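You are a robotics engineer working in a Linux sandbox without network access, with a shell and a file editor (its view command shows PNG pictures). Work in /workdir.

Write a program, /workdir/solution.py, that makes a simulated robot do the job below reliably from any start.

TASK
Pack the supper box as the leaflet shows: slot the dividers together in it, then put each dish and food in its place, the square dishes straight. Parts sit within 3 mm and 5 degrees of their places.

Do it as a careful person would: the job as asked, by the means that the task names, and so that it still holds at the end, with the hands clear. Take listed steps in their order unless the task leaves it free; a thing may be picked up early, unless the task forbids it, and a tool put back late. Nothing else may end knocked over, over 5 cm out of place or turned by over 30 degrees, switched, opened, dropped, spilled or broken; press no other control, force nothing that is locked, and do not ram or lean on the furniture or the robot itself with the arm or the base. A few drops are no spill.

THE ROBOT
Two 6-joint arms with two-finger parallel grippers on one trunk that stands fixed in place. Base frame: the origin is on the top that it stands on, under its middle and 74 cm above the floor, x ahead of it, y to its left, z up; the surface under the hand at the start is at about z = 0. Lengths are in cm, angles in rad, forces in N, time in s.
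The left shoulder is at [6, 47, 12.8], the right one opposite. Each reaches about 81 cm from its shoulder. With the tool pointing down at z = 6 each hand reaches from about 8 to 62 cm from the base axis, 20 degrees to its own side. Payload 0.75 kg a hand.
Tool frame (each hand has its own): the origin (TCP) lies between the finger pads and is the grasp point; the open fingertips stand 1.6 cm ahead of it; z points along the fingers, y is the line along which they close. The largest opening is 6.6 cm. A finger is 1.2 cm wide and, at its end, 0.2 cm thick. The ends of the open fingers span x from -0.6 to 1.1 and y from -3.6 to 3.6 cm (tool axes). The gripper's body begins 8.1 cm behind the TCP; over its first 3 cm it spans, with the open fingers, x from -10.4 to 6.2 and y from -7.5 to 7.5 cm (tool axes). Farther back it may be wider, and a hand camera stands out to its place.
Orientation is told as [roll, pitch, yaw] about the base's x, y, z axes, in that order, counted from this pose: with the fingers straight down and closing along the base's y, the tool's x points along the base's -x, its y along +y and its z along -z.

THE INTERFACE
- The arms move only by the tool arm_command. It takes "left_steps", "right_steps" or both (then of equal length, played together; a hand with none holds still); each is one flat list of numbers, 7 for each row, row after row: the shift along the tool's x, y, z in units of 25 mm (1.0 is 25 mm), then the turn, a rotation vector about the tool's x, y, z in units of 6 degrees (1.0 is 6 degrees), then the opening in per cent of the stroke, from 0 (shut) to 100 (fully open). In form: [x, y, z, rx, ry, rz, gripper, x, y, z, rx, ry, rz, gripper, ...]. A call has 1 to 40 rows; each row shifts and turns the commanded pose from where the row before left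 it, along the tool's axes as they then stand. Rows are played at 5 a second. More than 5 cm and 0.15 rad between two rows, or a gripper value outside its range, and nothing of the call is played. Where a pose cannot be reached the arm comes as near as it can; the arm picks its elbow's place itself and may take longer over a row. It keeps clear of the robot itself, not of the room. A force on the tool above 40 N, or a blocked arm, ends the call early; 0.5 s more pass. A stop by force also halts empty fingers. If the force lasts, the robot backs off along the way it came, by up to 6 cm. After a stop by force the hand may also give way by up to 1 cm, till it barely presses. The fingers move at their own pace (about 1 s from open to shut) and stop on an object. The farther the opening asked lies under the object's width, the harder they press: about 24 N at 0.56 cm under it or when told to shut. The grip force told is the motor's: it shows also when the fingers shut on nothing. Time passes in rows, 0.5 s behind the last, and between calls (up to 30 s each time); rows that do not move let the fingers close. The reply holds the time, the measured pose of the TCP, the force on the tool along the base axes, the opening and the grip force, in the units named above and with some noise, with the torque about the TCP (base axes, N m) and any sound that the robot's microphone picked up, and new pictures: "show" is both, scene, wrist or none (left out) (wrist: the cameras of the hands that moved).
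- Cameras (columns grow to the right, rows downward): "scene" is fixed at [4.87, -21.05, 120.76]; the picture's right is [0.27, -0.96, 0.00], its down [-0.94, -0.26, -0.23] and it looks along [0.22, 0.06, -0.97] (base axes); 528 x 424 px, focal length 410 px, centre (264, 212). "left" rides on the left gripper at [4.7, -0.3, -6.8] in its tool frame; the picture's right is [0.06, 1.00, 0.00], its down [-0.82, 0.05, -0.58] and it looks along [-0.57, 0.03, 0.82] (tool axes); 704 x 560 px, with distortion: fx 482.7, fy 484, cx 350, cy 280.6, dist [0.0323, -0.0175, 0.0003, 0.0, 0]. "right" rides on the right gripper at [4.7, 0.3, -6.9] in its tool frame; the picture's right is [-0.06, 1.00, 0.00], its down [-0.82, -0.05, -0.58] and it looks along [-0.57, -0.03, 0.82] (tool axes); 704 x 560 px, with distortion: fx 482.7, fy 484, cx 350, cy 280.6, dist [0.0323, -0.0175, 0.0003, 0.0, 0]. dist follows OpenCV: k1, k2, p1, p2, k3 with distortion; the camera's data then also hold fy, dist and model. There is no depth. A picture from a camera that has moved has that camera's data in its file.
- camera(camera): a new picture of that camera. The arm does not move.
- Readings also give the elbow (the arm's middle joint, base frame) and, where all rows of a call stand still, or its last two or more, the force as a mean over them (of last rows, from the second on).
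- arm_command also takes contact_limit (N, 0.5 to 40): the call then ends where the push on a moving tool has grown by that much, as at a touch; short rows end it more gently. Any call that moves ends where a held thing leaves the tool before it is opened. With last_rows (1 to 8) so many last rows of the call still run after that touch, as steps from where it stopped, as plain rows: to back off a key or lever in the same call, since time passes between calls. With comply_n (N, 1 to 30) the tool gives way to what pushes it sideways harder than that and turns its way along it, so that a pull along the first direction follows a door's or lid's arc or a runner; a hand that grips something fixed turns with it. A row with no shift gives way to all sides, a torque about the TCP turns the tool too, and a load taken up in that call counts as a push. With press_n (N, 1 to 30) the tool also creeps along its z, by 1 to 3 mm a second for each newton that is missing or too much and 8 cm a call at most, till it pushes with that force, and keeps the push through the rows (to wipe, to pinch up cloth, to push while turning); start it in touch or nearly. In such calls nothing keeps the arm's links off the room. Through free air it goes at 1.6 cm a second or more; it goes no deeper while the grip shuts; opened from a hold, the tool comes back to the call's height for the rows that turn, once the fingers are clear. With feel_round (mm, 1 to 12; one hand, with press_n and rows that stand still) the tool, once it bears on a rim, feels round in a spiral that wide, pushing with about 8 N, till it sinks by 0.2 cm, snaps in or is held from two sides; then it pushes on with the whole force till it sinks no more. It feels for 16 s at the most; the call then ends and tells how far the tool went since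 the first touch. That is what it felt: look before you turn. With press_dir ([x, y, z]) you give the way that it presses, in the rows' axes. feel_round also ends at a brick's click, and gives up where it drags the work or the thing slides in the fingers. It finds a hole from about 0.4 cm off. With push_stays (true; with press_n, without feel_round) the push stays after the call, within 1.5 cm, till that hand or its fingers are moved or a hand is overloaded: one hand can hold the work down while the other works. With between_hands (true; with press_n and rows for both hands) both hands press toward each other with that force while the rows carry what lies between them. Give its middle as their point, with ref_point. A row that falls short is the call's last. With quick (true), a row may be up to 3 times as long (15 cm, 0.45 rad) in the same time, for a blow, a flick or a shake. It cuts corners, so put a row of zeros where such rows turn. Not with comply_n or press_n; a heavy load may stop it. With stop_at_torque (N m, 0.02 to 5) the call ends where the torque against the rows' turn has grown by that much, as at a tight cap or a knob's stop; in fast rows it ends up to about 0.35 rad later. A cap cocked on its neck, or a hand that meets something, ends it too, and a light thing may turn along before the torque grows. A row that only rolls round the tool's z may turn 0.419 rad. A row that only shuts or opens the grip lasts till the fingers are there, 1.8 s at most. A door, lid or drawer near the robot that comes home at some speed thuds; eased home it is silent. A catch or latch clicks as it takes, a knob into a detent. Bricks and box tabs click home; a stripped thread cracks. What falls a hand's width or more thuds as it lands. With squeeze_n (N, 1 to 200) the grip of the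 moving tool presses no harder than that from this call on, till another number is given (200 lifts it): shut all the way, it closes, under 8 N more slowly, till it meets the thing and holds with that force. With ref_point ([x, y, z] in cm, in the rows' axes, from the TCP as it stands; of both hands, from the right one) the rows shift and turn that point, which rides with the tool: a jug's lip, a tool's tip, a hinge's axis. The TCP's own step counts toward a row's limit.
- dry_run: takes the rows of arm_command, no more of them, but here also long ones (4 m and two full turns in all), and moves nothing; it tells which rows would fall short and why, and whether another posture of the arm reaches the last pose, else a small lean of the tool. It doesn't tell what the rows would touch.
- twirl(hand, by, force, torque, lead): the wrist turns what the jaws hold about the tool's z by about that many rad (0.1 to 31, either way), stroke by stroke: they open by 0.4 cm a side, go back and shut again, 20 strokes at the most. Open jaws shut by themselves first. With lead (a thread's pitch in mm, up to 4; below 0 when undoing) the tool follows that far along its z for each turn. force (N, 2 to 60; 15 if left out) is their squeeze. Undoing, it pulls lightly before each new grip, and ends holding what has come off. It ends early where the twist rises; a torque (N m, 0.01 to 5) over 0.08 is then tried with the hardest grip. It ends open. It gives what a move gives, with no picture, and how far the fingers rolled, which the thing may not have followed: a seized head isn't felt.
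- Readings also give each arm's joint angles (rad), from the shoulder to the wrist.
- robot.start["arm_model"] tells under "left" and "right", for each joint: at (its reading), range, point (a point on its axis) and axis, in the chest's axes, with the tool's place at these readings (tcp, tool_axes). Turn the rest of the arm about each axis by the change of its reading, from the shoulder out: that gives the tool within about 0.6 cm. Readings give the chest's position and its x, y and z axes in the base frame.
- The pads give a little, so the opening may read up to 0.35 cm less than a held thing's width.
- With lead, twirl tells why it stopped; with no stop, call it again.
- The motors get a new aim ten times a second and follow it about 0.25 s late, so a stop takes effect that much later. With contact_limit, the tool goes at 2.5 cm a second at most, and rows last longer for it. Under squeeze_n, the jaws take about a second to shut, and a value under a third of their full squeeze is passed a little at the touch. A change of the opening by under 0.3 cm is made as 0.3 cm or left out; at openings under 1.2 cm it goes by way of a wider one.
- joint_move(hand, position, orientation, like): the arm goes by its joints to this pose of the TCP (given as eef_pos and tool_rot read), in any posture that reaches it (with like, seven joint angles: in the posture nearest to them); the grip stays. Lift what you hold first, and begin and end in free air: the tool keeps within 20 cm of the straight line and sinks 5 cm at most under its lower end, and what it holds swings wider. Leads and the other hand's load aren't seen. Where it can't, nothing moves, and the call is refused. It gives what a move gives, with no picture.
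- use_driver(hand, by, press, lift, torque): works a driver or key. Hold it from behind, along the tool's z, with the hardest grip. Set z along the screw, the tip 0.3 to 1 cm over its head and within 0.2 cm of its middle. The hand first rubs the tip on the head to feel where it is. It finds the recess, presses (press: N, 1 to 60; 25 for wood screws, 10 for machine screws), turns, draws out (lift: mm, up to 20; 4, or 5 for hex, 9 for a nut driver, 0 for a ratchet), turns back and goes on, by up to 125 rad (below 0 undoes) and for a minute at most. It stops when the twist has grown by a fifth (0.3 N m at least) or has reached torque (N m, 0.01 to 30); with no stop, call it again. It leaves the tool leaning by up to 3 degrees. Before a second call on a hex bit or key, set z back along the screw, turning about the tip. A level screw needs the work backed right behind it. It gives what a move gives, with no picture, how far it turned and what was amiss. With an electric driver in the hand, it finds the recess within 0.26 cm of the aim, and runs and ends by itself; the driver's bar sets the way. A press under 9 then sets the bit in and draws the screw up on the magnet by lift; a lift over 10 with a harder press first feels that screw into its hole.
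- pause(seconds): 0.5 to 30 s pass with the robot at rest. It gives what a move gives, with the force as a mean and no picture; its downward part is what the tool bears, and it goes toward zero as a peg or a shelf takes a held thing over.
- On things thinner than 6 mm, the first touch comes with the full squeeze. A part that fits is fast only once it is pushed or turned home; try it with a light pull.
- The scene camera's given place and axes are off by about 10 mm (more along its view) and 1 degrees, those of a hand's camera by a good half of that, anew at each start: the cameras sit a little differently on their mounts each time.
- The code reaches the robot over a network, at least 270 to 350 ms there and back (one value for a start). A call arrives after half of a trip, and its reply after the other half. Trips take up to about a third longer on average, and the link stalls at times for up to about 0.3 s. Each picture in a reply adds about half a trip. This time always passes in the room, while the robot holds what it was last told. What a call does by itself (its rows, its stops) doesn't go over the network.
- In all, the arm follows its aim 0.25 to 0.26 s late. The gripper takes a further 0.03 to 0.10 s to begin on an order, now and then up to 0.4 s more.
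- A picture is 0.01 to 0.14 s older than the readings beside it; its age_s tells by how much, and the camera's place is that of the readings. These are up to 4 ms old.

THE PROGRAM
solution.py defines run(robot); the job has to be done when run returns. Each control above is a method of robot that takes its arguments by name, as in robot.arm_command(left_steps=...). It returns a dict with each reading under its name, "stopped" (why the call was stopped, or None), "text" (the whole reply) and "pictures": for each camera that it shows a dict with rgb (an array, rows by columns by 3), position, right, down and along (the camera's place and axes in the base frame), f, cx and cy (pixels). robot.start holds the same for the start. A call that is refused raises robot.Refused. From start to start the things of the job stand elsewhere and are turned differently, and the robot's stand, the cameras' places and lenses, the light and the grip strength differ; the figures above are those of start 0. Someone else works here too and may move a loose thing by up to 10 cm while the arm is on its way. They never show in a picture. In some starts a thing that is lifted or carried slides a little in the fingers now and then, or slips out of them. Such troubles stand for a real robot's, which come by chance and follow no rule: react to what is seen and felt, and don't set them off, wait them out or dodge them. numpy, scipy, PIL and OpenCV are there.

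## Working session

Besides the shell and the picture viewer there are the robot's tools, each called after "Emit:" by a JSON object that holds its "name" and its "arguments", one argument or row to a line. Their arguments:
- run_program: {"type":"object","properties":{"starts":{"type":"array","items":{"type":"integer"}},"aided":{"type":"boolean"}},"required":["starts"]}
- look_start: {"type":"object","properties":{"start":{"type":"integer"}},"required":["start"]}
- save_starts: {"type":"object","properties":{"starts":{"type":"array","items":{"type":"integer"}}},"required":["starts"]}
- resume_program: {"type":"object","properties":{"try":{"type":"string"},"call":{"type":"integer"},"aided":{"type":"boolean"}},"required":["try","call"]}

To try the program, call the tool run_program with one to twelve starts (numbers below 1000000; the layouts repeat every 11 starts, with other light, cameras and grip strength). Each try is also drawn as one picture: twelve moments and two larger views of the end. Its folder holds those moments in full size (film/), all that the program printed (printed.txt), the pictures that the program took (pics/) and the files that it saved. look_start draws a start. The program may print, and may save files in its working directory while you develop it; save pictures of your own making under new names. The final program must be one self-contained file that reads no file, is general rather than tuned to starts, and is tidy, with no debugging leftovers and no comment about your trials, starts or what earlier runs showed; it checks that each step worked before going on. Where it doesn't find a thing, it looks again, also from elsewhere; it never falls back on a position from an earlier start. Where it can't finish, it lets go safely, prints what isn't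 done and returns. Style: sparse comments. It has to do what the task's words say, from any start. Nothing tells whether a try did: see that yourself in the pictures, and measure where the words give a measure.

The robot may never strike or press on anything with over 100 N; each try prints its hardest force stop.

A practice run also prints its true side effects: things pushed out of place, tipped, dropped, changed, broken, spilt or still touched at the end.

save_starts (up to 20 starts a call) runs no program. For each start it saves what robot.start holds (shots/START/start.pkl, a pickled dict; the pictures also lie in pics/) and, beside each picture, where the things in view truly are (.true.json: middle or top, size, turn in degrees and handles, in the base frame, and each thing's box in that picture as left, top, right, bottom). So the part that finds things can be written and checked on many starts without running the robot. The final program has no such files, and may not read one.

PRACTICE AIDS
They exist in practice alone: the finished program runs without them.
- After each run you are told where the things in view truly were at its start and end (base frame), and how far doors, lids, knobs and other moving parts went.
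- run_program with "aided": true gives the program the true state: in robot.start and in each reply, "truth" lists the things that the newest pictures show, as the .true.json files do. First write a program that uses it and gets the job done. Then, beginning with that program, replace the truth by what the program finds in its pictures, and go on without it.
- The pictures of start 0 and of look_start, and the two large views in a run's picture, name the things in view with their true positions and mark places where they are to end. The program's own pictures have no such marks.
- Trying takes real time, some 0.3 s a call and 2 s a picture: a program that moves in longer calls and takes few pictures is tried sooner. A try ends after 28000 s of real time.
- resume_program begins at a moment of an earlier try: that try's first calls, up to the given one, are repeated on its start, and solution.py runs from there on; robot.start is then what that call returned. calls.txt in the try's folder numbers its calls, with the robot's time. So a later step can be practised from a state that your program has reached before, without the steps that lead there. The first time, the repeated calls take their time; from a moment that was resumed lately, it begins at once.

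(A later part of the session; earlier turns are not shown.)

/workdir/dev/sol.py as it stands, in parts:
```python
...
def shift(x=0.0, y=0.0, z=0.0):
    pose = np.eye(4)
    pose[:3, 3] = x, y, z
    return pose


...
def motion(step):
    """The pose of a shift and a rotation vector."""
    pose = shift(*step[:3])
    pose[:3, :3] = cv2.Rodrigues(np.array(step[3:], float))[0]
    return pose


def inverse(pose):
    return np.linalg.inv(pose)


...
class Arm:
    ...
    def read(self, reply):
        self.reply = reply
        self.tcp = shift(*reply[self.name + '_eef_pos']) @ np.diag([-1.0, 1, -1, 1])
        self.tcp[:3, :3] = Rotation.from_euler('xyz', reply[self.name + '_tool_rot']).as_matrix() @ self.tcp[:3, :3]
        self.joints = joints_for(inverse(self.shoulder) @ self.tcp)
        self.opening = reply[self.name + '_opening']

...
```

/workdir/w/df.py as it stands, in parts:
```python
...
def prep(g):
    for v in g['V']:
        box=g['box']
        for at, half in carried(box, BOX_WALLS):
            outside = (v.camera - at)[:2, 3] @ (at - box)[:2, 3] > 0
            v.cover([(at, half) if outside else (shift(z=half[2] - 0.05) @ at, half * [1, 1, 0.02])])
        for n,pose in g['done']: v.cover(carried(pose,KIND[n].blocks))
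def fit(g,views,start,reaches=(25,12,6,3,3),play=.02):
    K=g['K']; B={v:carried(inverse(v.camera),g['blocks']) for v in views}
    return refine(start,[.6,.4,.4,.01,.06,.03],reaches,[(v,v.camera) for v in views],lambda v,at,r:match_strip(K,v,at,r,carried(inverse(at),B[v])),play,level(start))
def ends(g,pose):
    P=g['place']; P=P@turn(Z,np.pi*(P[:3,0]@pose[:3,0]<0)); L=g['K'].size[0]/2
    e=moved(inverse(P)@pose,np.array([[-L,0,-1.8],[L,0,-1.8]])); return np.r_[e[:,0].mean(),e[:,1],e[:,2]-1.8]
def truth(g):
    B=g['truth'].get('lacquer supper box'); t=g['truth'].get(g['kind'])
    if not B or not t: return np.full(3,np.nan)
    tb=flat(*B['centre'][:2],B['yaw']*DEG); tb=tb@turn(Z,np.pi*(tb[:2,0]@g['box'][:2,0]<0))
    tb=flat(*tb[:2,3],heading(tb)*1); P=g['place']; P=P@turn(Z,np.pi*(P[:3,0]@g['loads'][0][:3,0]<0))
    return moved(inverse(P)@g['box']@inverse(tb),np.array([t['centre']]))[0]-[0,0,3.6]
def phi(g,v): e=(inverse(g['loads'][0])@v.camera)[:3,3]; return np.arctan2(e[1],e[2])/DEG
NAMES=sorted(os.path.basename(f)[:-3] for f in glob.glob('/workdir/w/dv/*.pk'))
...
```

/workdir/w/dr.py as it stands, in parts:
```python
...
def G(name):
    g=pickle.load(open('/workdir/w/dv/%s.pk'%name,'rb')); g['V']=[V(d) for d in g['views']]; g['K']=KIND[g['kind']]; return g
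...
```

```bash
cd /workdir; cat src/80_packer.py src/90_run.py
```

```text
class Packer(Finder):
    """Moves the things to their places."""

    def effort(self, arm, tools, widths, thing):
        """The cost of each tool pose (inf where it is barred) and the gap around the hand there."""
        costs, blocks = strain(arm, tools), self.obstacles(thing)
        gaps = np.full(costs.shape, -1.0)
        for width in np.unique(widths):
            chosen = np.isfinite(costs) & (widths == width)
            if chosen.any():
                points, radii = hand_balls(width + 0.4, fine=True)
                points = moved(tools[chosen], points)
                near = [part for part in blocks if distance_to([part], points[:, 0]) < 20]
                leeway = self.leeway(*arm.balls(arm.solve(tools[chosen])))
                free = ((points[..., 2] - radii).min(-1) > 0.05) & (leeway > 0.1)
                gaps[chosen] = np.where(free, distance_to(near, points, radii), -1)
                costs[chosen] += np.maximum(2 - leeway, 0) ** 2
        costs += 4 * np.maximum(0.8 - gaps, 0) ** 2 + 15 * np.maximum(0.1 - gaps, 0)
        return np.where(gaps > -0.18, costs, np.inf), gaps

    def onward(self, thing):
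        """The cost of getting a thing to its place for each arm and way to grip it, and that of a detour."""
        tools = self.box @ thing.drop @ thing.place @ thing.grips
        costs = np.array([self.effort(arm, tools, thing.widths[:, None], thing)[0].min(1) for arm in self.arms])
        aside = np.abs(thing.grips[:, 0, 0, 3]) > 3
        costs[:, aside] = np.inf
        best = (costs + thing.fees).min(1, keepdims=True)
        if np.isinf(best).all():
            raise Trouble(f'the place of the {thing.kind.name} is out of reach')
        # A divider passes from hand to hand only if one of them holds it off its middle.
        passed = np.minimum(best[::-1] + 5, best + 10)
        detours = np.where(aside, passed, passed[::-1] + 5) if thing.divider else best.min() + 2.5
        return dict(zip(self.arms, thing.fees + np.minimum(costs, detours))), np.max(detours)

    def above(self, arm, tool):
        centres, radii = arm.balls(arm.solve(tool))
        return shift(z=max(TRAVEL_HEIGHT + 0.6 - (centres[:, 2] - radii).min(), 0)) @ tool

    def stuck(self, arm):
        return arm.held and self.slotted(arm.held, arm.load()).any()

    def rise(self, arm):
        """Lifts a hand, unless that would lift the box."""
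        tool = self.above(arm, arm.tool())
        if tool[2, 3] > arm.tool()[2, 3] + 0.5 and not self.stuck(arm):
            arm.slide(tool, learn=0)

    def choose(self, thing):
        """The arm, grip, width and opening that promise most."""
        options = []
        for arm, onward in self.onward(thing)[0].items():
            costs = self.effort(arm, thing.pose @ thing.grips, thing.widths[:, None], thing)[0]
            costs += onward[:, None] + self.random.uniform(0, 0.3, costs.shape)
            way, spin = cheapest(costs)
            options.append((costs[way, spin], arm, thing.grips[way, spin], thing.widths[way]))
        cost, arm, grip, width = min(options, key=first)
        note('choose', thing.kind.name, [option[0] for option in options], arm.name, lean(thing.pose @ grip @ UPSIDE_DOWN) / DEG, grip[:3, 3], width)
        if np.isinf(cost):
            raise Trouble(f'the {thing.kind.name} is out of reach')
        wider = np.linspace(0, 1.6, 17)
        gaps = self.effort(arm, np.array([thing.pose @ grip] * len(wider)), width + wider, thing)[1]
        return arm, grip, width, min(width + 0.4 + wider[gaps > np.minimum(gaps[0], wider / 2) - 0.03].max(), FULL_OPENING)

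    def take(self, arm, thing, pose, grip, width, standoff, doubt=0.4):
        """From the standoff, looks at a thing once more, goes in and grips it."""
        kind, view = thing.kind, self.snap(arm)
        spread = [0.1 if thing.divider else doubt, doubt, 0.05, 0.01, 0.01, doubt / kind.radius]
        fits = [kind.fit([view], pose @ shift(y=across), spread, (30, 14, 6, 3, 3), self.obstacles(thing), 0, level(pose))
                for across in ((0, 0.4, -0.4) if thing.divider else (0,))]
        seen, share = max(fits, key=lambda fit: fit[1] * kind.colouring([view], fit[0]))
        note('take', kind, view, share, kind.colouring([view], seen), seen, offset(pose, seen))
        if share < 0.4 or kind.colouring([view], seen) < 0.3:
            raise Trouble(f'the {kind.name} was not where it had been')
        if doubt < 0.1 or not kind.period:
            seen = shift(*(seen - pose)[:3, 3] * (doubt > 0.1)) @ pose
        arm.settle(standoff @ seen @ grip, np.eye(4), corners((1, width, 0)), 0.15)
        arm.nudge(seen @ grip, 3)
        arm.set_jaws(0, thing.squeeze)
        note('gripped', arm.opening, width, offset(seen @ grip, arm.tool()))
        if not 0.75 * width - 0.25 < arm.opening < width + 0.5:
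            arm.set_jaws(min(width + 1.5, FULL_OPENING))
            raise Trouble(f'the {kind.name} was not gripped well')
        # The pads centre the thing along their closing line only.
        arm.hold = shift(*offset(arm.tool(), seen @ grip)[:3] * [1, 0, 1]) @ inverse(grip)
        arm.held, arm.width, thing.pose = thing, width, None

    def pick(self, thing):
        thing.sure, boxed = False, self.in_box(thing.pose)
        arm, grip, width, opening = self.choose(thing)
        self.park(self.other(arm))
        arm.jaws = opening
        self.travel(arm, arm.solve(self.above(arm, thing.pose @ grip)))
        pose = self.as_read(self.snap(arm), thing.pose) if boxed else thing.pose
        standoff = shift(z=moved(pose, thing.kind.points)[:, 2].max() + 1 - (pose @ grip)[2, 3])
        arm.slide(standoff @ pose @ grip)
        self.take(arm, thing, pose, grip, width, standoff, 0.08 if boxed else 0.4)
        self.rise(arm)

    def release(self, arm, gap):
        thing = arm.held
        arm.held, thing.pose = None, arm.load()
        thing.tries += self.in_box(thing.pose) and not thing.divider
        arm.set_jaws(min(arm.width + 0.4 + np.clip(gap, 0, 1), FULL_OPENING))

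    def gauge(self, arm):
        """Measures with an arm's own camera how a thing sits in its hand; returns the picture."""
        kind, view, tool = arm.held.kind, self.snap(arm), arm.tool()
        squashed = tool @ np.diag([1, min((arm.opening + 0.2) / arm.width, 1), 1, 1]) @ arm.hold
        seen, share = kind.fit([view], squashed, [0.3, 0.1, 0.2, 0.02, 0.1, 0.03], (40, 20, 10, 5, 3, 3), play=0, frame=tool)
        seen = seen @ inverse(squashed) @ arm.load()
        note('gauge', kind, view, share, seen, (inverse(arm.tool()) @ seen - arm.hold)[:3, 3], offset(arm.load(), seen)[3:] / DEG)
        if share > 0.4:
            arm.hold = inverse(tool) @ seen
        return view

    def watch(self, arm):
        """Measures with the other arm's camera how a thing sits in the hand."""
        kind, pose = arm.held.kind, arm.load()
        views = self.inspect(moved(pose, kind.hull), 20 + 0.3 * kind.size[0], [self.other(arm)], [])
        if not views:
            return
        seen, share = kind.fit(views, pose, [0.5, 0.5, 0.4, 0.05, 0.05, 0.03], (30, 14, 6, 3, 3), play=0.1)
        note('watch', kind, views, share, seen, offset(pose, seen)[:3], offset(pose, seen)[3:] / DEG)
        if share > 0.4:
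            arm.hold = inverse(arm.tool()) @ seen

    def spot_check(self, arm):
        """Measures with the other arm's camera where a held divider is over the box; tells whether it was as expected."""
        thing, kind = arm.held, arm.held.kind
        points = np.vstack([moved(arm.load(), kind.hull), moved(self.box, BOX_RIM)])
        views = self.inspect(points, 20 + 0.3 * kind.size[0], [self.other(arm)], [], arm.load()[:3, 0])
        pose = arm.load()
        for view in views:
            self.anchor(view)
        seen, share, clear = self.fit_divider(thing, views, pose, 0.5) if views else (pose, 0, False)
        note('watch', kind, views, share, clear, seen, offset(pose, seen)[:3], offset(pose, seen)[3:] / DEG)
        if share < 0.4:
            raise Trouble(f'the {kind.name} cannot be seen in the hand')
        arm.hold = inverse(arm.tool()) @ self.follow_box(views) @ seen
        return clear and (np.abs(moved(inverse(pose) @ seen, thing.ends) - thing.ends) < [0.15, 0.15, 0.4]).all()

    def vantage(self, arm, tool):
        """A pose at or beside a tool pose from which the hand's camera sees the box, past the load, in both directions."""
        steps = grid(*[np.arange(-9, 10, 3)] * 2)
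        tools, eye = np.array([shift(*step) @ tool for step in steps]), arm.mount[None, :3, 3]
        fingers, worth, joints = finger_mask(arm, arm.opening, 10), 16, arm.solve(tools)
        for line in BOX_LINES:
            points = moved(inverse(tools) @ self.box, line)
            hidden = (marked(fingers, project(arm.lens, moved(inverse(arm.mount), points))) | (length(points - eye) > 26)
                      | blocked([(arm.hold, arm.held.kind.size / 2 + 0.2)], eye, points))
            worth = np.minimum(worth, (~hidden).sum(1))
        good = within_limits(joints) & (self.room(arm, joints) > 0) & (np.abs(joints - arm.solve(tool)).max(1) < 0.5)
        best = np.argmax(worth * good - 0.5 * length(steps))
        note('vantage', steps[best], worth[best], worth[24])
        return tools[best]

    def put(self, arm, place, gap):
        thing, kind = arm.held, arm.held.kind
        self.park(self.other(arm))
        over = self.above(arm, place @ inverse(arm.hold))
        self.travel(arm, arm.solve(self.vantage(arm, over) if self.in_box(place) else over))
        aim = self.as_read(self.gauge(arm), place)
        arm.slide(over, shift(z=BOX_HEIGHT + 0.7 - kind.foot(aim)) @ aim @ inverse(arm.hold))
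        arm.settle(shift(z=0.4) @ aim, arm.hold, corners(kind.size * [0.7, 0.7, 0]), [0.07, 0.07, 0.2])
        arm.nudge(aim @ inverse(arm.hold), 2)
        note('put', offset(aim, arm.load()))
        self.release(arm, gap)
        thing.pose = place
        self.rise(arm)

    def insert(self, arm, place):
        """Starts a divider at a place in the box: one end dips and finds the wall, so that the other clears the rim."""
        thing = arm.held
        mouths = [place @ shift(*end + [-0.3 * np.sign(end[0]), 0, SLOT_DEPTH]) for end in thing.ends]
        hovers = np.array([mouth @ shift(z=0.55) @ turn(Y, 1.5 / end[0]) @ shift(*-end) for mouth, end in zip(mouths, thing.ends)])
        costs = strain(arm, self.box @ hovers @ inverse(arm.hold))
        which = np.argmin(costs + 0.05 * length((self.box @ mouths - arm.shoulder)[:, :2, 3]))
        hover, end = hovers[which], thing.ends[which]
        self.travel(arm, arm.solve(self.above(arm, shift(z=1) @ self.box @ hover @ inverse(arm.hold))))
        for k in range(5):
            arm.relax()
            if (self.spot_check(arm) and k) or k == 4:
                break
            arm.settle(self.box @ hover, arm.hold, thing.ends, [0.12, 0.15, 0.2])
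            note('hover', which, moved(inverse(self.box @ hover) @ arm.load(), thing.ends) - thing.ends)
        corner = inverse(arm.tool()) @ righted(arm.load() @ shift(*end))
        for onward, depth in ((0, 0.35), (0.5, 0.7)):
            arm.feel(self.box @ mouths[which] @ shift(onward * np.sign(end[0]), 0, -depth), corner, [0, 0.33, 0, 0, 0, 0])
        self.work_in(arm)

    def work_in(self, arm):
        """Gets the second end of a held divider into its slot and pushes both in, else takes the first one out again."""
        thing = arm.held
        for k in range(5):
            self.spot_check(arm)
            inside, place = self.slotted(thing, arm.load()), self.box @ thing.place
            note('ends', moved(inverse(place) @ arm.load(), thing.ends) - [0, 0, SLOT_DEPTH / 2])
            if inside.sum() != 1 or k == 4:
                break
            if k:
                arm.relax()
            place = place @ turn(Z, np.pi * (place[:3, 0] @ arm.load()[:3, 0] < 0))
            end, middle = thing.ends[inside][0], inverse(arm.tool()) @ righted(arm.load())
            depth = SLOT_TOP - moved(arm.load(), end[None])[0, 2]
            for other in (0.6, -0.7):
                goal = place @ shift(0.35 * np.sign(end[0]), 0, SLOT_DEPTH + (other - depth) / 2)
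                arm.feel(goal, middle, np.array([0, 1, 0, 0, 0, -1 / end[0]]) * 0.33 * (other < 0))
            arm.hold = inverse(arm.tool()) @ righted(arm.load())
        arm.set_jaws(0)
        if inside.all():
            arm.press(arm.tool()[2, 3] - (arm.load() - thing.drop @ thing.place)[2, 3] + 0.2, 22)
            arm.relax()
            self.release(arm, 1)
        elif inside.any():
            self.draw_out(arm)
        self.rise(arm)

    def draw_out(self, arm):
        """Pulls the lower end of a divider out of its slot while the other hand holds the box down."""
        pose, helper = arm.load(), self.other(arm)
        spots = [flat(x, 9.3 * way, 0, BOX_HEIGHT) for x in (-11, -7, 0, 7, 11) for way in (1, -1)]
        spots += [flat(13.8 * way, y, np.pi / 2, BOX_HEIGHT) for y in (-6, 6) for way in (1, -1)]
        _, tool = self.come_over([helper], self.box @ spots, 2, arm.held)
        helper.settle(shift(z=0.6) @ tool, np.eye(4), np.zeros((1, 3)), 0.15)
        helper.slide(shift(z=-0.2) @ tool, learn=0)
        helper.press(tool[2, 3] - 1, 18)
        lifted = shift(z=0.6) @ arm.tool()
        away = shift(*level(pose)[:3, 0] * np.sign(pose[2, 0]) * 2.6) @ lifted
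        arm.slide(lifted, away, self.above(arm, shift(z=2) @ away), pace=0.4, learn=0)
        self.rise(helper)

    def come_over(self, arms, spots, opening, thing):
        """Brings both fingertips of an arm over one of the spots on an edge; returns the arm and the tool pose there."""
        tools = np.array([spot @ pointing(yaw * DEG, tilt * DEG) for spot in spots for yaw in (90, -90) for tilt in range(-45, 46, 5)])
        costs = np.array([self.effort(arm, shift(z=0.5) @ tools, opening, thing)[0] + 10 * (1 + tools[:, 2, 2]) for arm in arms])
        if len(arms) == 1:
            rooms = np.min([self.room(arms[0], arms[0].solve(shift(z=up) @ tools), 0) for up in (0, 5)], 0)
            costs += np.where(rooms > 0, np.maximum(3 - rooms, 0), np.inf)
        which, best = cheapest(costs)
        arm = arms[which]
        note('over', costs.min(), arm.name, lean(tools[best] @ UPSIDE_DOWN) / DEG, tools[best])
        if np.isinf(costs.min()):
            raise Trouble('the place to press on is out of reach')
        self.park(self.other(arm))
        arm.jaws = opening
        self.travel(arm, arm.solve(shift(z=2.5) @ self.above(arm, tools[best])))
        return arm, self.as_read(self.snap(arm), tools[best])

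    def seat(self, thing):
        """Pushes a divider home with both fingertips on its edge, where it stands highest."""
        place = self.box @ thing.place
        slope = thing.pose[2, 0] * np.sign(thing.pose[:3, 0] @ place[:3, 0])
        along = np.clip(slope * thing.ends[1, 0] ** 2, -3.2, 3.2)
        proud = thing.pose[2, 3] - place[2, 3] + slope * along + abs(slope) * FULL_OPENING / 2
        note('seat', along, proud)
        thing.sure, thing.tries = False, thing.tries + 1
        arm, tool = self.come_over(self.arms, [place @ shift(along, 0, SLOT_DEPTH / 2)], FULL_OPENING, thing)
        arm.settle(shift(z=proud + 0.7) @ tool, np.eye(4), corners((0, FULL_OPENING, 0)), 0.15)
        arm.slide(shift(z=proud - 0.2) @ tool, learn=0)
        arm.press(tool[2, 3] - 0.8, min(18 + 4 * thing.tries, 30))
        thing.pose = shift(z=np.clip(arm.tool()[2, 3] - tool[2, 3], 0, SLOT_DEPTH - 0.5)) @ self.box @ thing.place
        self.rise(arm)

    def relay(self, arm):
        """A free place on the table from which a thing gets on best, and the gap there; None if there is none."""
        thing = arm.held
        spots = self.random.uniform([8, -45, -np.pi], [58, 45, np.pi], (1500, 3))
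        poses = np.array([flat(*spot, thing.kind.size[2] / 2) for spot in spots])
        blocks = self.obstacles(thing) + self.furniture + POLE + STANDS
        poses = poses[distance_to(blocks, poses[:, None, :3, 3]) > thing.kind.radius + 2.5]
        poses = poses[np.isfinite(strain(arm, poses @ inverse(arm.hold)))][:150]
        costs, gaps = self.effort(arm, poses @ inverse(arm.hold), arm.width, thing)
        costs += np.min([(strain(other, poses[:, None, None] @ thing.grips).min(2) + onward).min(1)
                         for other, onward in self.onward(thing)[0].items()], 0)
        note('relay', len(poses), costs.min(initial=np.inf))
        return (poses[costs.argmin()], gaps[costs.argmin()]) if np.isfinite(costs).any() else None

    def meeting(self, giver):
        """The giver's joints, and a grip and width for the other hand, for a handover in the air."""
        thing, taker = giver.held, self.other(giver)
        mine, radii = hand_balls(giver.opening + 1)
        theirs = moved(giver.hold @ thing.grips, np.array([hand_balls(width + 2)[0] for width in thing.widths])[:, None])
        apart = np.min([(length(theirs - centre) - radii - radius).min(-1) for centre, radius in zip(mine, radii)], 0)
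        fees = self.onward(thing)[0][taker][:, None] + np.maximum(3 - apart, 0) + np.where(apart > 1, 0, np.inf)
        ways, spins = np.unravel_index(np.argsort(fees, None)[:40], fees.shape)
        poses = np.array([shift(*self.random.uniform([18, -20, 14], [45, 20, 32])) @ turn(Z, self.random.uniform(0, 2 * np.pi))
                          @ motion(np.r_[0, 0, 0, self.random.normal(0, self.random.choice([0.1, 1]), 3)]) for _ in range(3000)])
        joints = giver.solve(poses @ inverse(giver.hold))
        poses, joints = poses[within_limits(joints)], joints[within_limits(joints)]
        tools = poses[:, None] @ thing.grips[ways, spins]
        reaches = taker.solve(np.array([tools, tools @ shift(z=-8)]))
        costs = np.where(within_limits(reaches).all(0), stiffness(reaches).sum(0), np.inf)
        costs += fees[ways, spins] + (2 * stiffness(joints) + 1 - poses[:, 2, 2])[:, None]
        for k, j in zip(*np.unravel_index(np.argsort(costs, None)[:300], costs.shape)):
            if (np.isfinite(costs[k, j]) and self.room(taker, reaches[1, k, j], mate=joints[k]) > 1
                    and self.room(giver, joints[k], mate=reaches[1, k, j]) > 1):
                note('meeting', costs[k, j], apart[ways[j], spins[j]], poses[k][:3, 3], lean(poses[k]) / DEG)
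                return joints[k], thing.grips[ways[j], spins[j]], thing.widths[ways[j]]
        raise Trouble(f'the {thing.kind.name} cannot be handed over')

    def hand_over(self, giver):
        thing, taker = giver.held, self.other(giver)
        joints, grip, width = self.meeting(giver)
        self.park(taker)
        self.travel(giver, joints)
        self.watch(giver)
        pose, taker.jaws = giver.load(), min(width + 2.2, FULL_OPENING)
        tool = pose @ grip
        self.travel(taker, taker.solve(tool @ shift(z=-8)))
        standoff = shift(*-(1 - moved(inverse(grip), thing.kind.points)[:, 2].min().clip(-3, 0)) * tool[:3, 2])
        taker.slide(standoff @ tool)
        self.take(taker, thing, pose, grip, width, standoff)
        self.release(giver, 1)
        thing.pose = None
        giver.slide(giver.tool() @ shift(z=-7), learn=0)

    def deliver(self, arm):
        """Takes what an arm holds to its place, or passes it on."""
        thing = arm.held
        places = self.box @ thing.place @ thing.spins
        costs, gaps = self.effort(arm, thing.drop @ places @ inverse(arm.hold), arm.width, thing)
        best = costs.argmin()
        note('deliver', thing.kind.name, arm.name, costs[best], gaps[best])
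        if costs[best] < self.onward(thing)[1] + 1 and not (thing.divider and abs(inverse(arm.hold)[0, 3]) > 3):
            return self.insert(arm, thing.place @ thing.spins[best]) if thing.divider else self.put(arm, places[best], gaps[best])
        spot = None if thing.divider else self.relay(arm)
        return self.put(arm, *spot) if spot else self.hand_over(arm)

    def recover(self):
        """Notes a lost load and lifts the hands."""
        for arm in self.arms:
            if arm.held:
                arm.play([arm.aimed()] * 4)
                if arm.opening < 0.3 * arm.width:
                    thing, pose = arm.held, level(arm.load())
                    arm.held, thing.pose = None, thing.kind.resting(pose, 0)
            try:
                self.rise(arm)
            except Trouble as trouble:
                print(f'Lifting the hand: {trouble}.')

    def pack(self, thing):
        """Works on a thing until it is seen in its place; tells whether it needed a touch."""
        tries, thing.sure, thing.done = thing.tries, thing.sure and not thing.done, False
        twin = self.things[2]
        for _ in range(30):
            note('step', self, thing)
            try:
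                holders = [arm for arm in self.arms if arm.held]
                if holders:
                    (self.work_in if self.stuck(holders[0]) else self.deliver)(holders[0])
                elif not thing.sure:
                    self.locate(thing)
                elif self.in_place(thing):
                    thing.done = True
                    return thing.tries > tries
                elif self.slotted(thing, thing.pose).all():
                    self.seat(thing)
                elif thing is self.things[1] and twin.pose is not None and lean(thing.pose) > lean(twin.pose) + 0.3:
                    thing.pose, twin.pose, thing.sure = twin.pose, thing.pose, False
                else:
                    self.pick(thing)
            except Trouble as trouble:
                print(f'Packing the {thing.kind.name}: {trouble}.')
                self.recover()
        raise Trouble(f'the {thing.kind.name} is not in its place')

    def pack_all(self):
        """Packs everything, then goes over it again until nothing needs a touch."""
        for thing in self.things:
            self.pack(thing)
        for _ in range(3):
            for thing in self.things:
                thing.tries += 1
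            if not any([self.pack(thing) for thing in self.things if not thing.divider]):
                break

    def let_go(self, arm):
        """Sets down what an arm still holds and folds it away."""
        self.rise(arm)
        if arm.held:
            spot = None if self.stuck(arm) else self.relay(arm)
            if spot:
                self.put(arm, *spot)
            else:
                arm.press(0, 8)
                arm.relax()
                self.release(arm, 1)
                self.rise(arm)
        self.park(arm)


def run(robot):
    packer = Packer(robot)
    try:
        packer.take_stock()
        packer.pack_all()
        print('The supper box is packed.')
    except Trouble as trouble:
        print(f'Giving up: {trouble}. Not in place:', ', '.join(thing.kind.name for thing in packer.things if not thing.done))
    for arm in packer.arms:
        try:
            packer.let_go(arm)
        except Trouble as trouble:
            print(f'The {arm.name} arm is not folded away: {trouble}.')
```

```bash
cd /workdir; cat w/df.py w/dr.py dev/off.py dev/ed.py dev/build.sh; ls w/dv | wc -l; nproc; free -g
```

```text
exec(open('/workdir/w/dr.py').read().split("if __name__")[0])
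RED_RISE=np.array([0.7,0,0])
def match_strip(kind,view,pose,reach,blocks=(),only=None):
    eye=inverse(pose)[:3,3]; x,y,z=kind.size/2-SHRINK; side=np.sign(eye[1]); slant=np.arctan2(abs(eye[1]),eye[2])
    E=[('top',(-x+.3,-y,z),(x-.3,-y,z),-LESS_RED)]
    if slant<4*DEG: E+=[('topn',(x-.3,y,z),(-x+.3,y,z),-LESS_RED)]
    if slant>15*DEG: E+=[('bot',(x-.8,y,-z),(-x+.8,y,-z),RED_RISE)]
    for e in (1,-1):
        if e*eye[0]<x+.5:
            if slant>15*DEG: E+=[('end%d'%e,*[(e*x,y,z),(e*x,y,-z)][::e],RED_RISE)]*3
    S=[(*(np.array([a,b])*[1,side,1])[::int(side)*FLIP],w) for n,a,b,w in E if only is None or n in only]
    if not S: return Matches(view.lens,np.zeros((0,3)),np.zeros((0,2)),np.zeros((0,2)),0)
    return view.match_segments(pose,S,.3,reach,blocks)
FLIP=-1; SHRINK=np.zeros(3)
def prep(g):
    for v in g['V']:
        box=g['box']
        for at, half in carried(box, BOX_WALLS):
            outside = (v.camera - at)[:2, 3] @ (at - box)[:2, 3] > 0
            v.cover([(at, half) if outside else (shift(z=half[2] - 0.05) @ at, half * [1, 1, 0.02])])
        for n,pose in g['done']: v.cover(carried(pose,KIND[n].blocks))
def fit(g,views,start,reaches=(25,12,6,3,3),play=.02):
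    K=g['K']; B={v:carried(inverse(v.camera),g['blocks']) for v in views}
    return refine(start,[.6,.4,.4,.01,.06,.03],reaches,[(v,v.camera) for v in views],lambda v,at,r:match_strip(K,v,at,r,carried(inverse(at),B[v])),play,level(start))
def ends(g,pose):
    P=g['place']; P=P@turn(Z,np.pi*(P[:3,0]@pose[:3,0]<0)); L=g['K'].size[0]/2
    e=moved(inverse(P)@pose,np.array([[-L,0,-1.8],[L,0,-1.8]])); return np.r_[e[:,0].mean(),e[:,1],e[:,2]-1.8]
def truth(g):
    B=g['truth'].get('lacquer supper box'); t=g['truth'].get(g['kind'])
    if not B or not t: return np.full(3,np.nan)
    tb=flat(*B['centre'][:2],B['yaw']*DEG); tb=tb@turn(Z,np.pi*(tb[:2,0]@g['box'][:2,0]<0))
    tb=flat(*tb[:2,3],heading(tb)*1); P=g['place']; P=P@turn(Z,np.pi*(P[:3,0]@g['loads'][0][:3,0]<0))
    return moved(inverse(P)@g['box']@inverse(tb),np.array([t['centre']]))[0]-[0,0,3.6]
def phi(g,v): e=(inverse(g['loads'][0])@v.camera)[:3,3]; return np.arctan2(e[1],e[2])/DEG
NAMES=sorted(os.path.basename(f)[:-3] for f in glob.glob('/workdir/w/dv/*.pk'))
if __name__=='__main__':
  for n in NAMES:
    g=G(n); prep(g); pose,share,M=fit(g,g['V'],g['loads'][0])
    print(n,'%.2f'%share,ends(g,pose),'roll %.1f'%(np.arcsin(pose[2,1])/DEG),'old',ends(g,g['loads'][0]),'true',truth(g))
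exec(open('/workdir/dev/off.py').read())
def G(name):
    g=pickle.load(open('/workdir/w/dv/%s.pk'%name,'rb')); g['V']=[V(d) for d in g['views']]; g['K']=KIND[g['kind']]; return g
def strips(g,pose=None,S=22):
    rows=[]
    for v,load in zip(g['V'],g['loads']):
        P=load if pose is None else pose; e=(inverse(P)@v.camera)[:3,3]; s=np.sign(e[1]); phi=np.arctan2(abs(e[1]),e[2])
        x=np.arange(-15.5,15.5,1/S); t=np.arange(-2.6,2.6,1/S)
        n=np.array([0,-s*np.cos(phi),np.sin(phi)])
        pts=x[None,:,None]*np.array([1,0,0])-t[:,None,None]*n
        im=sample(v.rgb,v.pixels(moved(P,pts))); im=np.uint8(255*(im/255)**.7)[...,::-1].copy()
        def px(q):
            r=q-e; k=((0-e)@np.cross([1,0,0],n))/(r@np.cross([1,0,0],n)); w=e+k*r
            return (int((w[0]+15.5)*S*4),int((2.6-w@n)*S*4))
        for c in corners(g['K'].size): cv2.circle(im,px(c),4,(255,255,0),-1,shift=2)
        cv2.putText(im,'%d/%d'%(phi*s/DEG,e[0]),(2,12),0,.45,(0,255,0),1); rows.append(im)
    return np.vstack(rows)
if __name__=='__main__':
    ims=[strips(G(n)) for n in sys.argv[1:]]
    mont(ims,'w/a.jpg',2)
"""offline: rebuild a Packer at a checkpoint of a run"""
import sys,os,pickle,glob,time
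os.environ['OMP_NUM_THREADS']='1'
sys.path.insert(0,'/workdir/dev')
import harness,sol,show
from sol import *
from rec import load,unpack
from mont import mont
class Run:
    def __init__(s,name):
        s.dir=glob.glob('/workdir/runs/%s*'%name)[0]; s.L=load(s.dir+'/rec.pkl')
        n=int(open(s.dir+'/log.txt').readline().split()[0]); s.base=n if 'calibrated' not in open(s.dir+'/log.txt').read() else 0
        s.cks=sorted(int(os.path.basename(f)[:-4]) for f in glob.glob(s.dir+'/ck/*.pkl'))
    def reply(s,n): return unpack(s.L[n-s.base][2])
    def packer(s,n):
        class R: start=pickle.load(open(s.dir+'/start.pkl','rb'))
        p=Packer(R); harness.restore(p,pickle.load(open(s.dir+'/ck/%d.pkl'%max([k for k in s.cks if k<=n] or s.cks[:1]),'rb')))
        for a in p.arms: a.read(s.L[n-s.base][2])
        return p
    def view(s,p,n):
        r=s.reply(n); name=list(r['pictures'])[0]; arm=p.arms[name=='right']
        for a in p.arms: a.read(r)
        v=View(arm,r['pictures'][name]['rgb']); v.mate=p.other(arm).joints; v.hide(p.other(arm)); v.n=n; v.truth=r.get('truth'); return v
    def shots(s,n,count): return [k for k in range(s.base+1,n+1) if s.L[k-s.base][2]['pictures']][-count:]
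def stock_views(R):
    n=int([l for l in open(R.dir+'/log.txt') if ' calibrated ' in l][-1].split()[0]); p=R.packer(R.cks[0])
    V=[R.view(p,k) for k in R.shots(n,99)]
    T={}
    for r in R.L[:n+1]:
        for t in r[2].get('truth') or []: T[t['name']]=t
    return p,V,T
class _A: size=(704,560)
class V(View):
    camera=None
    def __init__(s,d): s.rgb,h,s.camera,s.lens,g=d; s.hidden=h.copy(); s.arm=_A(); s.arm.gain=g
KIND={k.name:k for k in harness.NAMES}
np.set_printoptions(precision=2,suppress=True,linewidth=200)
def sub(f,a,b):
    import glob
    f=glob.glob('/workdir/src/%s*'%f)[0]; s=open(f).read(); assert s.count(a)==1,(f,a,s.count(a)); open(f,'w').write(s.replace(a,b))

def cut(f,a,b,new):
    import glob
    s=open(glob.glob('/workdir/src/%s*'%f)[0]).read(); i=s.index(a); j=s.index(b,i) if b else len(s); sub(f,s[i:j],new)
#!/bin/sh
cd /workdir; cat src/*.py > dev/sol.py
cat >> dev/sol.py <<'F'


def note(*a):
    pass
F
38
2
               total        used        free      shared  buff/cache   available
Mem:               3           0           3           0           0           3
Swap:              0           0           0
```

```bash
cd /workdir; cat > w/df2.py <<'E'
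exec(open('/workdir/w/df.py').read().split("if __name__=='__main__':\n  for n")[0])
rng=np.random.default_rng(0)
res={}
for n in NAMES:
    g=G(n); prep(g); ref,share,M=fit(g,g['V'],g['loads'][0]); PH=np.array([phi(g,v) for v in g['V']])
    CX=np.array([(inverse(g['loads'][0])@v.camera)[0,3] for v in g['V']])
    print(n,np.round(PH),np.round(CX),'%.2f'%share,ends(g,ref),'roll %.1f'%(np.arcsin(ref[2,1])/DEG),truth(g))
    for name,want in dict(a=(-45,45),b=(45,0),c=(-45,0),d=(-45,0,45),e=(55,20),f=(-55,-20),g=(38,-20),h=(-38,20)).items():
        idx=sorted({int(np.abs(PH-w).argmin()) for w in want})
        if len(idx)<len(want) or np.abs(PH[idx]-sorted(want)).max()>17: continue
        for k in range(2):
            start=ref@motion(rng.normal(0,1,6)*[.35,.2,.25,.005,.02,.012])
            pose,sh,M=fit(g,[g['V'][i] for i in idx],start)
            res.setdefault((name,n.split('_')[-1] if 0 else ''),[]).append(np.r_[ends(g,pose)-ends(g,ref),sh])
for k,v in res.items():
    v=np.array(v); print(k,len(v),'med',np.median(np.abs(v),0),'p90',np.percentile(np.abs(v),90,0),'max',np.abs(v).max(0))
E
time python3 w/df2.py
```

```text
55_0_after [-54. -37. -23.  -1.  24.  36.  55.] [-1.  9. 10. 10.  9. 10.  6.] 0.94 [ 0.09 -0.02  0.05 -0.31 -0.4 ] roll 0.7 [ 0.   0.  -0.4]
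55_0_hover [-56. -40. -22.   2.  22.  37.  54.] [ 2. 12. 11.  9. 10.  9.  5.] 0.95 [0.08 0.01 0.03 0.76 0.97] roll -0.3 [-0.   0.   0.9]
55_1_after [21. 21. 22. 21. 21. 40. 55.] [-5. -4. -5. -5. -6. -6.  2.] 0.91 [ 0.03  0.05 -0.07 -0.34 -0.33] roll -5.2 [ 0.    0.25 -0.3 ]
55_1_hover [23. 23. 20. 20. 24. 36. 57.] [-6. -5. -5. -5. -6. -8. -3.] 0.94 [-0.22  0.13  0.28  0.85  0.84] roll -0.5 [-0.22  0.24  0.8 ]
55_2_after [-55. -40. -23.  -7.  -7.  -7.  -7.] [-5. -5. -6. -8. -8. -6. -6.] 0.92 [-0.05  0.1   0.02 -0.51 -0.3 ] roll 0.2 [-0.12 -0.02 -0.4 ]
55_2_hover [-57. -35. -21.   0.   0.   0.   0.] [-6. -7. -7. -8. -8. -8. -8.] 0.95 [-0.03  0.12  0.14  0.78  0.68] roll 0.7 [-0.08  0.07  0.7 ]
56_0_after [-57. -37. -22.  -4.  24.  37.  48.] [ 3. -8. 11. 11. 14. 13. 12.] 0.87 [-0.01 -0.   -0.01 -0.3  -0.27] roll -1.3 [ 0.   0.  -0.3]
56_0_hover [-58. -39. -21.   4.  18.  37.  52.] [ 5.  8.  6. 11. 12. 11. 11.] 0.94 [0.03 0.09 0.14 0.99 0.89] roll 0.2 [0.  0.1 1. ]
57_0_after [-54. -38. -23. -14. -18. -19. -14.] [  9.  -4.   2.   3.   5. -10.   2.] 0.94 [ 0.    0.04 -0.1  -0.39 -0.14] roll 0.6 [ 0.01 -0.1  -0.3 ]
57_0_hover [-54. -37. -22. -14. -14. -14. -15.] [-2.  6. -7. -1. -1. -1. -1.] 0.96 [-0.11 -0.08 -0.09  0.85  0.89] roll 0.1 [-0.09 -0.2   0.9 ]
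57_1_after [-54. -39. -23.  -1.  18.  39.  56.] [4. 4. 6. 7. 6. 6. 1.] 0.80 [-0.05  0.02  0.05 -0.15 -0.37] roll 1.8 [-0.06 -0.01 -0.3 ]
57_1_hover [-56. -39. -21.   2.  23.  36.  55.] [5. 5. 5. 7. 6. 6. 5.] 0.91 [ 0.24 -0.1  -0.03  1.12  1.35] roll -1.0 [0.14 0.   1.2 ]
57_2_after [-54. -37. -23.  -1.  28.  38.  58.] [2. 4. 7. 6. 6. 5. 4.] 0.93 [-0.04 -0.05 -0.   -0.22 -0.23] roll -1.2 [-0.02  0.01 -0.3 ]
57_2_hover [-55. -38. -22.   2.  26.  38.  52.] [6. 6. 5. 9. 6. 6. 7.] 0.93 [ 0.74 -0.01  0.    0.88  1.26] roll 0.7 [ 0.68 -0.04  1.1 ]
58_0_after [-57. -45. -24.  -1.  22.  38.  49.] [ 7. 10. 11. 11. 10. 11.  9.] 0.90 [-0.04 -0.01  0.17 -0.74 -0.15] roll 0.9 [-0.13  0.06 -0.5 ]
58_0_hover [-57. -39. -23.  -3.  21.  34.  52.] [ 4. 10.  1. 10. 10.  9.  6.] 0.83 [ 0.04 -0.08 -0.04  0.8   0.78] roll -0.6 [0.19 0.07 1.4 ]
59_0_after [-55. -40. -22.  -3.  19.  39.  40.] [ 3.  8. 10. 10. 11. 10. 10.] 0.91 [-0.05 -0.06 -0.01 -0.19 -0.34] roll 0.7 [-0.06 -0.13 -0.3 ]
59_0_hover [-52. -39. -24.  -1.  23.  36.  36.] [-8. 10.  9. 11.  9.  8.  8.] 0.90 [0.24 0.15 0.07 0.83 1.01] roll -1.1 [0.15 0.16 1.  ]
59_1_after [-55. -41. -19.   4.  22.  36.  55.] [0. 5. 5. 6. 7. 6. 3.] 0.93 [ 0.06 -0.04 -0.09 -0.56 -0.29] roll -1.0 [ 0.07 -0.11 -0.4 ]
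59_1_hover [-56. -38. -18.   0.  20.  39.  57.] [3. 7. 6. 5. 6. 6. 6.] 0.96 [0.02 0.05 0.06 0.82 0.83] roll 0.1 [-0.    0.08  0.9 ]
59_2_after [-57. -42. -30.  -1.  27.  42.  54.] [ 5.  6.  8. 13.  7.  5.  5.] 0.86 [-0.06 -0.01  0.05 -0.13 -0.45] roll 1.7 [-0.03  0.01 -0.3 ]
59_2_hover [-59. -39. -32.   8.  24.  41.  55.] [ 7.  6.  9. 13. -6. -3. -3.] 0.82 [ 0.06 -0.07 -0.05  0.65  0.63] roll -0.2 [ 0.1  -0.05  0.6 ]
60_0_after [-55. -39. -23.  -1.  23.  35.  54.] [ 6.  7.  8. 10.  9.  9.  6.] 0.95 [ 0.06 -0.07  0.   -0.05 -0.38] roll -1.0 [-0.   0.  -0.2]
60_0_hover [-56. -42. -23.  -2.  22.  37.  62.] [-9. 10. 10.  9. 10.  8.  5.] 0.94 [0.1  0.03 0.05 0.95 0.56] roll -0.8 [0.11 0.09 0.8 ]
62_0_after [-54. -38. -24.   1.  21.  38.  52.] [ 7.  9. 10. 11. 10.  8. -4.] 0.91 [-0.01  0.   -0.03 -0.72 -0.48] roll -1.6 [ 0.   0.  -0.6]
62_0_hover [-54. -37. -24.   3.  23.  38.  56.] [ 5. 10.  9.  9. 10.  8. -1.] 0.94 [ 0.15 -0.01 -0.03  0.33  0.58] roll -0.5 [0.1  0.03 0.6 ]
62_1_after [-57. -41. -24.  -4.  21.  39.  48.] [4. 5. 5. 6. 6. 5. 2.] 0.89 [ 0.02 -0.23  0.03  0.13 -0.5 ] roll 0.8 [ 0.11 -0.15 -0.2 ]
62_1_hover [-53. -41. -23.  -2.  21.  41.  53.] [1. 3. 6. 4. 7. 6. 3.] 0.91 [ 0.18 -0.12  0.05  0.74  0.8 ] roll -1.0 [ 0.28 -0.    0.8 ]
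63_0_after [14. 14. 14. 14. 21. 40. 56.] [ 7.  7.  7.  7.  4.  4. -7.] 0.92 [-0.12 -0.15 -0.03 -0.27 -0.61] roll -2.5 [-0.01  0.1  -0.5 ]
63_0_hover [16. 18. 17. 16. 23. 44. 55.] [ -6.  11.  11.  -6.  -7.  -2. -10.] 0.95 [-0.06  0.12  0.1   0.99  0.76] roll -0.0 [0.07 0.21 0.9 ]
64_0_after [-57. -40. -20. -11. -17. -11. -11.] [-5. -4. 11.  8.  2.  8.  8.] 0.91 [-0.01  0.03  0.05 -0.34 -0.33] roll 1.0 [ 0.   0.  -0.3]
64_0_hover [-55. -41. -23. -17. -16. -16. -17.] [-9. 10.  3. 10.  9.  9. 10.] 0.95 [-0.   -0.05 -0.01  0.84  0.93] roll -0.4 [-0.01 -0.1   1.  ]
64_1_after [-56. -40. -36. -36.  25.  41.  62.] [ 3.  5.  0.  0. 16.  9. 12.] 0.85 [ 0.04 -0.01  0.07 -0.23 -0.45] roll 1.1 [ 0.06 -0.01 -0.4 ]
64_1_hover [-57. -38. -35.  -1.  23.  51.  52.] [ 4.  1.  3. 24. 15.  9.  9.] 0.93 [ 0.05 -0.14  0.05  0.94  0.78] roll -0.1 [ 0.05 -0.11  0.8 ]
64_2_after [-56. -38. -26.   4.  17.  44.  53.] [ 5.  2.  9. 12. 10. 10. 12.] 0.88 [ 0.   -0.05 -0.03 -0.39 -0.2 ] roll -1.1 [-0.06 -0.09 -0.3 ]
64_2_hover [-55. -42. -27.   6.  21.  49.  49.] [ 6.  6.  6. 11. 10. 12. 12.] 0.93 [ 0.11 -0.03 -0.05  0.78  1.02] roll 0.2 [0.04 0.   0.9 ]
65_0_after [-55. -39. -23.   1.  21.  39.  46.] [ 1. 10. 12.  6. 11. 10.  7.] 0.91 [ 0.03  0.06 -0.03 -0.27 -0.5 ] roll 0.2 [ 0.08  0.05 -0.4 ]
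65_0_hover [-56. -40. -23.  -2.  25.  38.  53.] [11.  6.  8. 11. 11. 13. 10.] 0.94 [ 0.37 -0.09  0.04  0.82  1.19] roll -1.2 [0.39 0.13 1.  ]
('a', '') 56 med [0.02 0.01 0.01 0.01 0.02 0.88] p90 [0.18 0.04 0.04 0.05 0.05 0.95] max [0.46 0.21 0.3  0.35 0.39 0.96]
('b', '') 58 med [0.03 0.04 0.04 0.03 0.03 0.93] p90 [0.19 0.1  0.08 0.13 0.08 0.98] max [0.81 0.11 0.1  0.5  0.72 1.  ]
('c', '') 66 med [0.03 0.05 0.05 0.04 0.04 0.92] p90 [0.38 0.07 0.08 0.08 0.09 0.96] max [1.51 0.09 0.21 0.16 0.24 1.  ]
('d', '') 54 med [0.01 0.01 0.01 0.01 0.02 0.9 ] p90 [0.18 0.02 0.02 0.04 0.04 0.96] max [1.31 0.14 0.2  0.38 0.42 0.97]
('e', '') 62 med [0.02 0.03 0.04 0.03 0.04 0.96] p90 [0.19 0.09 0.12 0.17 0.11 0.98] max [0.43 0.18 0.32 0.72 0.95 1.  ]
('f', '') 68 med [0.01 0.02 0.04 0.02 0.03 0.93] p90 [0.04 0.05 0.12 0.08 0.16 0.96] max [0.05 0.07 0.13 0.13 0.17 0.98]
('g', '') 56 med [0.01 0.01 0.01 0.02 0.03 0.9 ] p90 [0.1  0.03 0.03 0.05 0.07 0.97] max [0.36 0.03 0.04 0.06 0.08 0.98]
('h', '') 56 med [0.03 0.02 0.01 0.03 0.02 0.93] p90 [0.2  0.03 0.03 0.08 0.06 0.97] max [0.78 0.05 0.07 0.1  0.08 0.98]
real	0m46.067s
user	0m45.649s
sys	0m0.232s
```

```bash
cd /workdir; cat > w/df3.py <<'E'
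exec(open('/workdir/w/df.py').read().split("if __name__=='__main__':\n  for n")[0])
rng=np.random.default_rng(0)
for n in NAMES:
    if 'hover' not in n: continue
    g=G(n); prep(g); ref,share,M=fit(g,g['V'],g['loads'][0]); PH=np.array([phi(g,v) for v in g['V']])
    CX=np.array([(inverse(g['loads'][0])@v.camera)[0,3] for v in g['V']])
    out=[]
    for name,want in dict(a=(-45,45),b=(45,0),c=(-45,0),d=(-45,0,45),e=(55,20),f=(-55,-20)).items():
        idx=sorted({int(np.abs(PH-w).argmin()) for w in want})
        if len(idx)<len(want) or np.abs(PH[idx]-sorted(want)).max()>17: continue
        r=[]
        for dx in (-.7,-.3,.3,.7):
            start=ref@shift(dx)@motion(rng.normal(0,1,6)*[0,.2,.25,.005,.02,.012])
            pose,sh,M=fit(g,[g['V'][i] for i in idx],start)
            r.append('%.2f'%(ends(g,pose)-ends(g,ref))[0])
        out.append(name+':'+','.join(r))
    print(n,' '.join(out))
E
time python3 w/df3.py
```

```text
55_0_hover a:-0.70,0.05,0.05,0.06 b:0.00,0.01,0.01,0.70 c:-0.70,-0.30,0.30,0.70 d:-0.69,0.04,0.05,0.91 e:-0.09,-0.02,-0.02,-0.01 f:0.01,0.01,0.01,0.01
55_1_hover e:-0.00,-0.00,-0.00,-0.00
55_2_hover c:-0.70,-0.30,0.30,0.71 f:-0.01,-0.01,-0.01,-0.01
56_0_hover a:-0.04,-0.03,-0.03,-0.03 b:-0.09,-0.09,-0.09,-0.08 c:0.01,0.01,0.01,0.01 d:-0.03,-0.03,-0.02,-0.03 e:-0.21,-0.20,-0.19,-0.19 f:0.04,0.04,0.04,0.04
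57_0_hover c:0.02,0.02,0.02,0.02 f:-0.01,-0.01,-0.00,-0.00
57_1_hover a:-0.54,-0.02,-0.01,-0.01 b:-0.00,-0.00,-0.00,-0.00 c:-0.69,-0.02,-0.02,-0.02 d:-0.52,-0.01,-0.01,-0.01 e:-0.00,-0.00,-0.00,-0.00 f:-0.00,-0.00,-0.00,-0.00
57_2_hover a:0.01,0.01,0.01,0.01 b:0.04,0.04,0.04,0.04 c:-0.70,-0.01,-0.01,-0.01 d:0.01,0.01,0.01,0.01 e:0.02,0.02,0.02,0.02 f:-0.03,-0.02,-0.02,-0.02
58_0_hover a:-0.38,-0.38,-0.37,-0.37 b:-0.03,-0.02,-0.02,-0.02 c:-0.71,-0.33,0.03,0.64 d:-0.08,-0.16,-0.08,-0.15 e:0.01,0.40,0.05,0.43 f:0.05,0.05,0.05,0.05
59_0_hover a:-0.76,-0.30,0.03,0.03 b:-0.68,-0.29,0.31,0.72 c:-0.71,-0.31,-0.00,-0.01 d:-0.70,-0.30,0.02,0.03 f:-0.03,-0.03,-0.03,-0.03
59_1_hover a:-0.01,-0.01,-0.01,-0.01 b:-0.70,-0.02,-0.01,-0.01 c:-0.70,-0.30,0.13,0.66 d:-0.02,-0.01,-0.01,-0.01 e:0.02,0.02,0.02,0.03 f:0.03,0.03,0.04,0.03
59_2_hover a:-0.04,-0.04,-0.04,-0.04 b:-0.01,-0.00,-0.00,-0.00 c:-0.38,-0.38,-0.36,1.04 d:-0.05,-0.05,-0.05,-0.05 e:0.02,0.02,0.02,0.02 f:-0.02,-0.02,-0.01,-0.01
60_0_hover a:-1.34,-1.34,-0.02,-0.02 b:-0.03,-0.03,-0.02,-0.02 c:-1.51,-1.51,-1.50,-1.48 d:-1.32,-1.32,-0.02,-0.02 e:0.03,0.03,0.03,0.03 f:-0.03,-0.03,-0.03,-0.03
62_0_hover a:0.04,0.03,0.04,0.04 b:-0.03,-0.03,-0.03,-0.03 c:-0.84,-0.30,0.30,0.82 d:0.02,0.02,0.02,0.02 e:-0.02,-0.02,-0.02,-0.02 f:0.01,0.01,0.01,0.01
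62_1_hover a:0.01,0.01,0.01,0.01 b:0.03,0.03,0.03,0.03 c:-0.00,-0.00,-0.00,0.00 d:0.01,0.01,0.01,0.02 e:0.04,0.04,0.04,0.04 f:-0.04,-0.04,-0.04,-0.04
63_0_hover b:-0.01,-0.01,-0.01,-0.00 e:-0.01,-0.00,-0.00,-0.00
64_0_hover c:-0.02,-0.16,-0.00,-0.00 f:0.01,0.01,0.01,0.02
64_1_hover a:0.01,-0.02,0.01,-0.02 b:0.03,-0.06,0.03,-0.05 c:0.00,0.00,0.00,0.00 d:0.00,-0.02,0.01,-0.02 e:0.01,0.04,0.02,0.04 f:0.01,0.01,0.01,0.01
64_2_hover a:0.01,0.01,0.02,0.02 b:0.00,0.01,0.01,0.02 c:-0.00,0.00,0.00,0.01 d:0.01,0.01,0.01,0.01 e:-0.04,-0.03,-0.03,-0.02 f:0.01,0.01,0.02,0.02
65_0_hover a:0.02,0.02,0.02,0.02 b:-0.12,-0.09,-0.09,-0.07 c:0.02,0.02,0.02,0.02 d:0.01,0.01,0.01,0.01 e:-0.07,-0.03,-0.04,0.01 f:-0.01,-0.01,-0.01,-0.01
real	0m28.944s
user	0m28.804s
sys	0m0.124s
```

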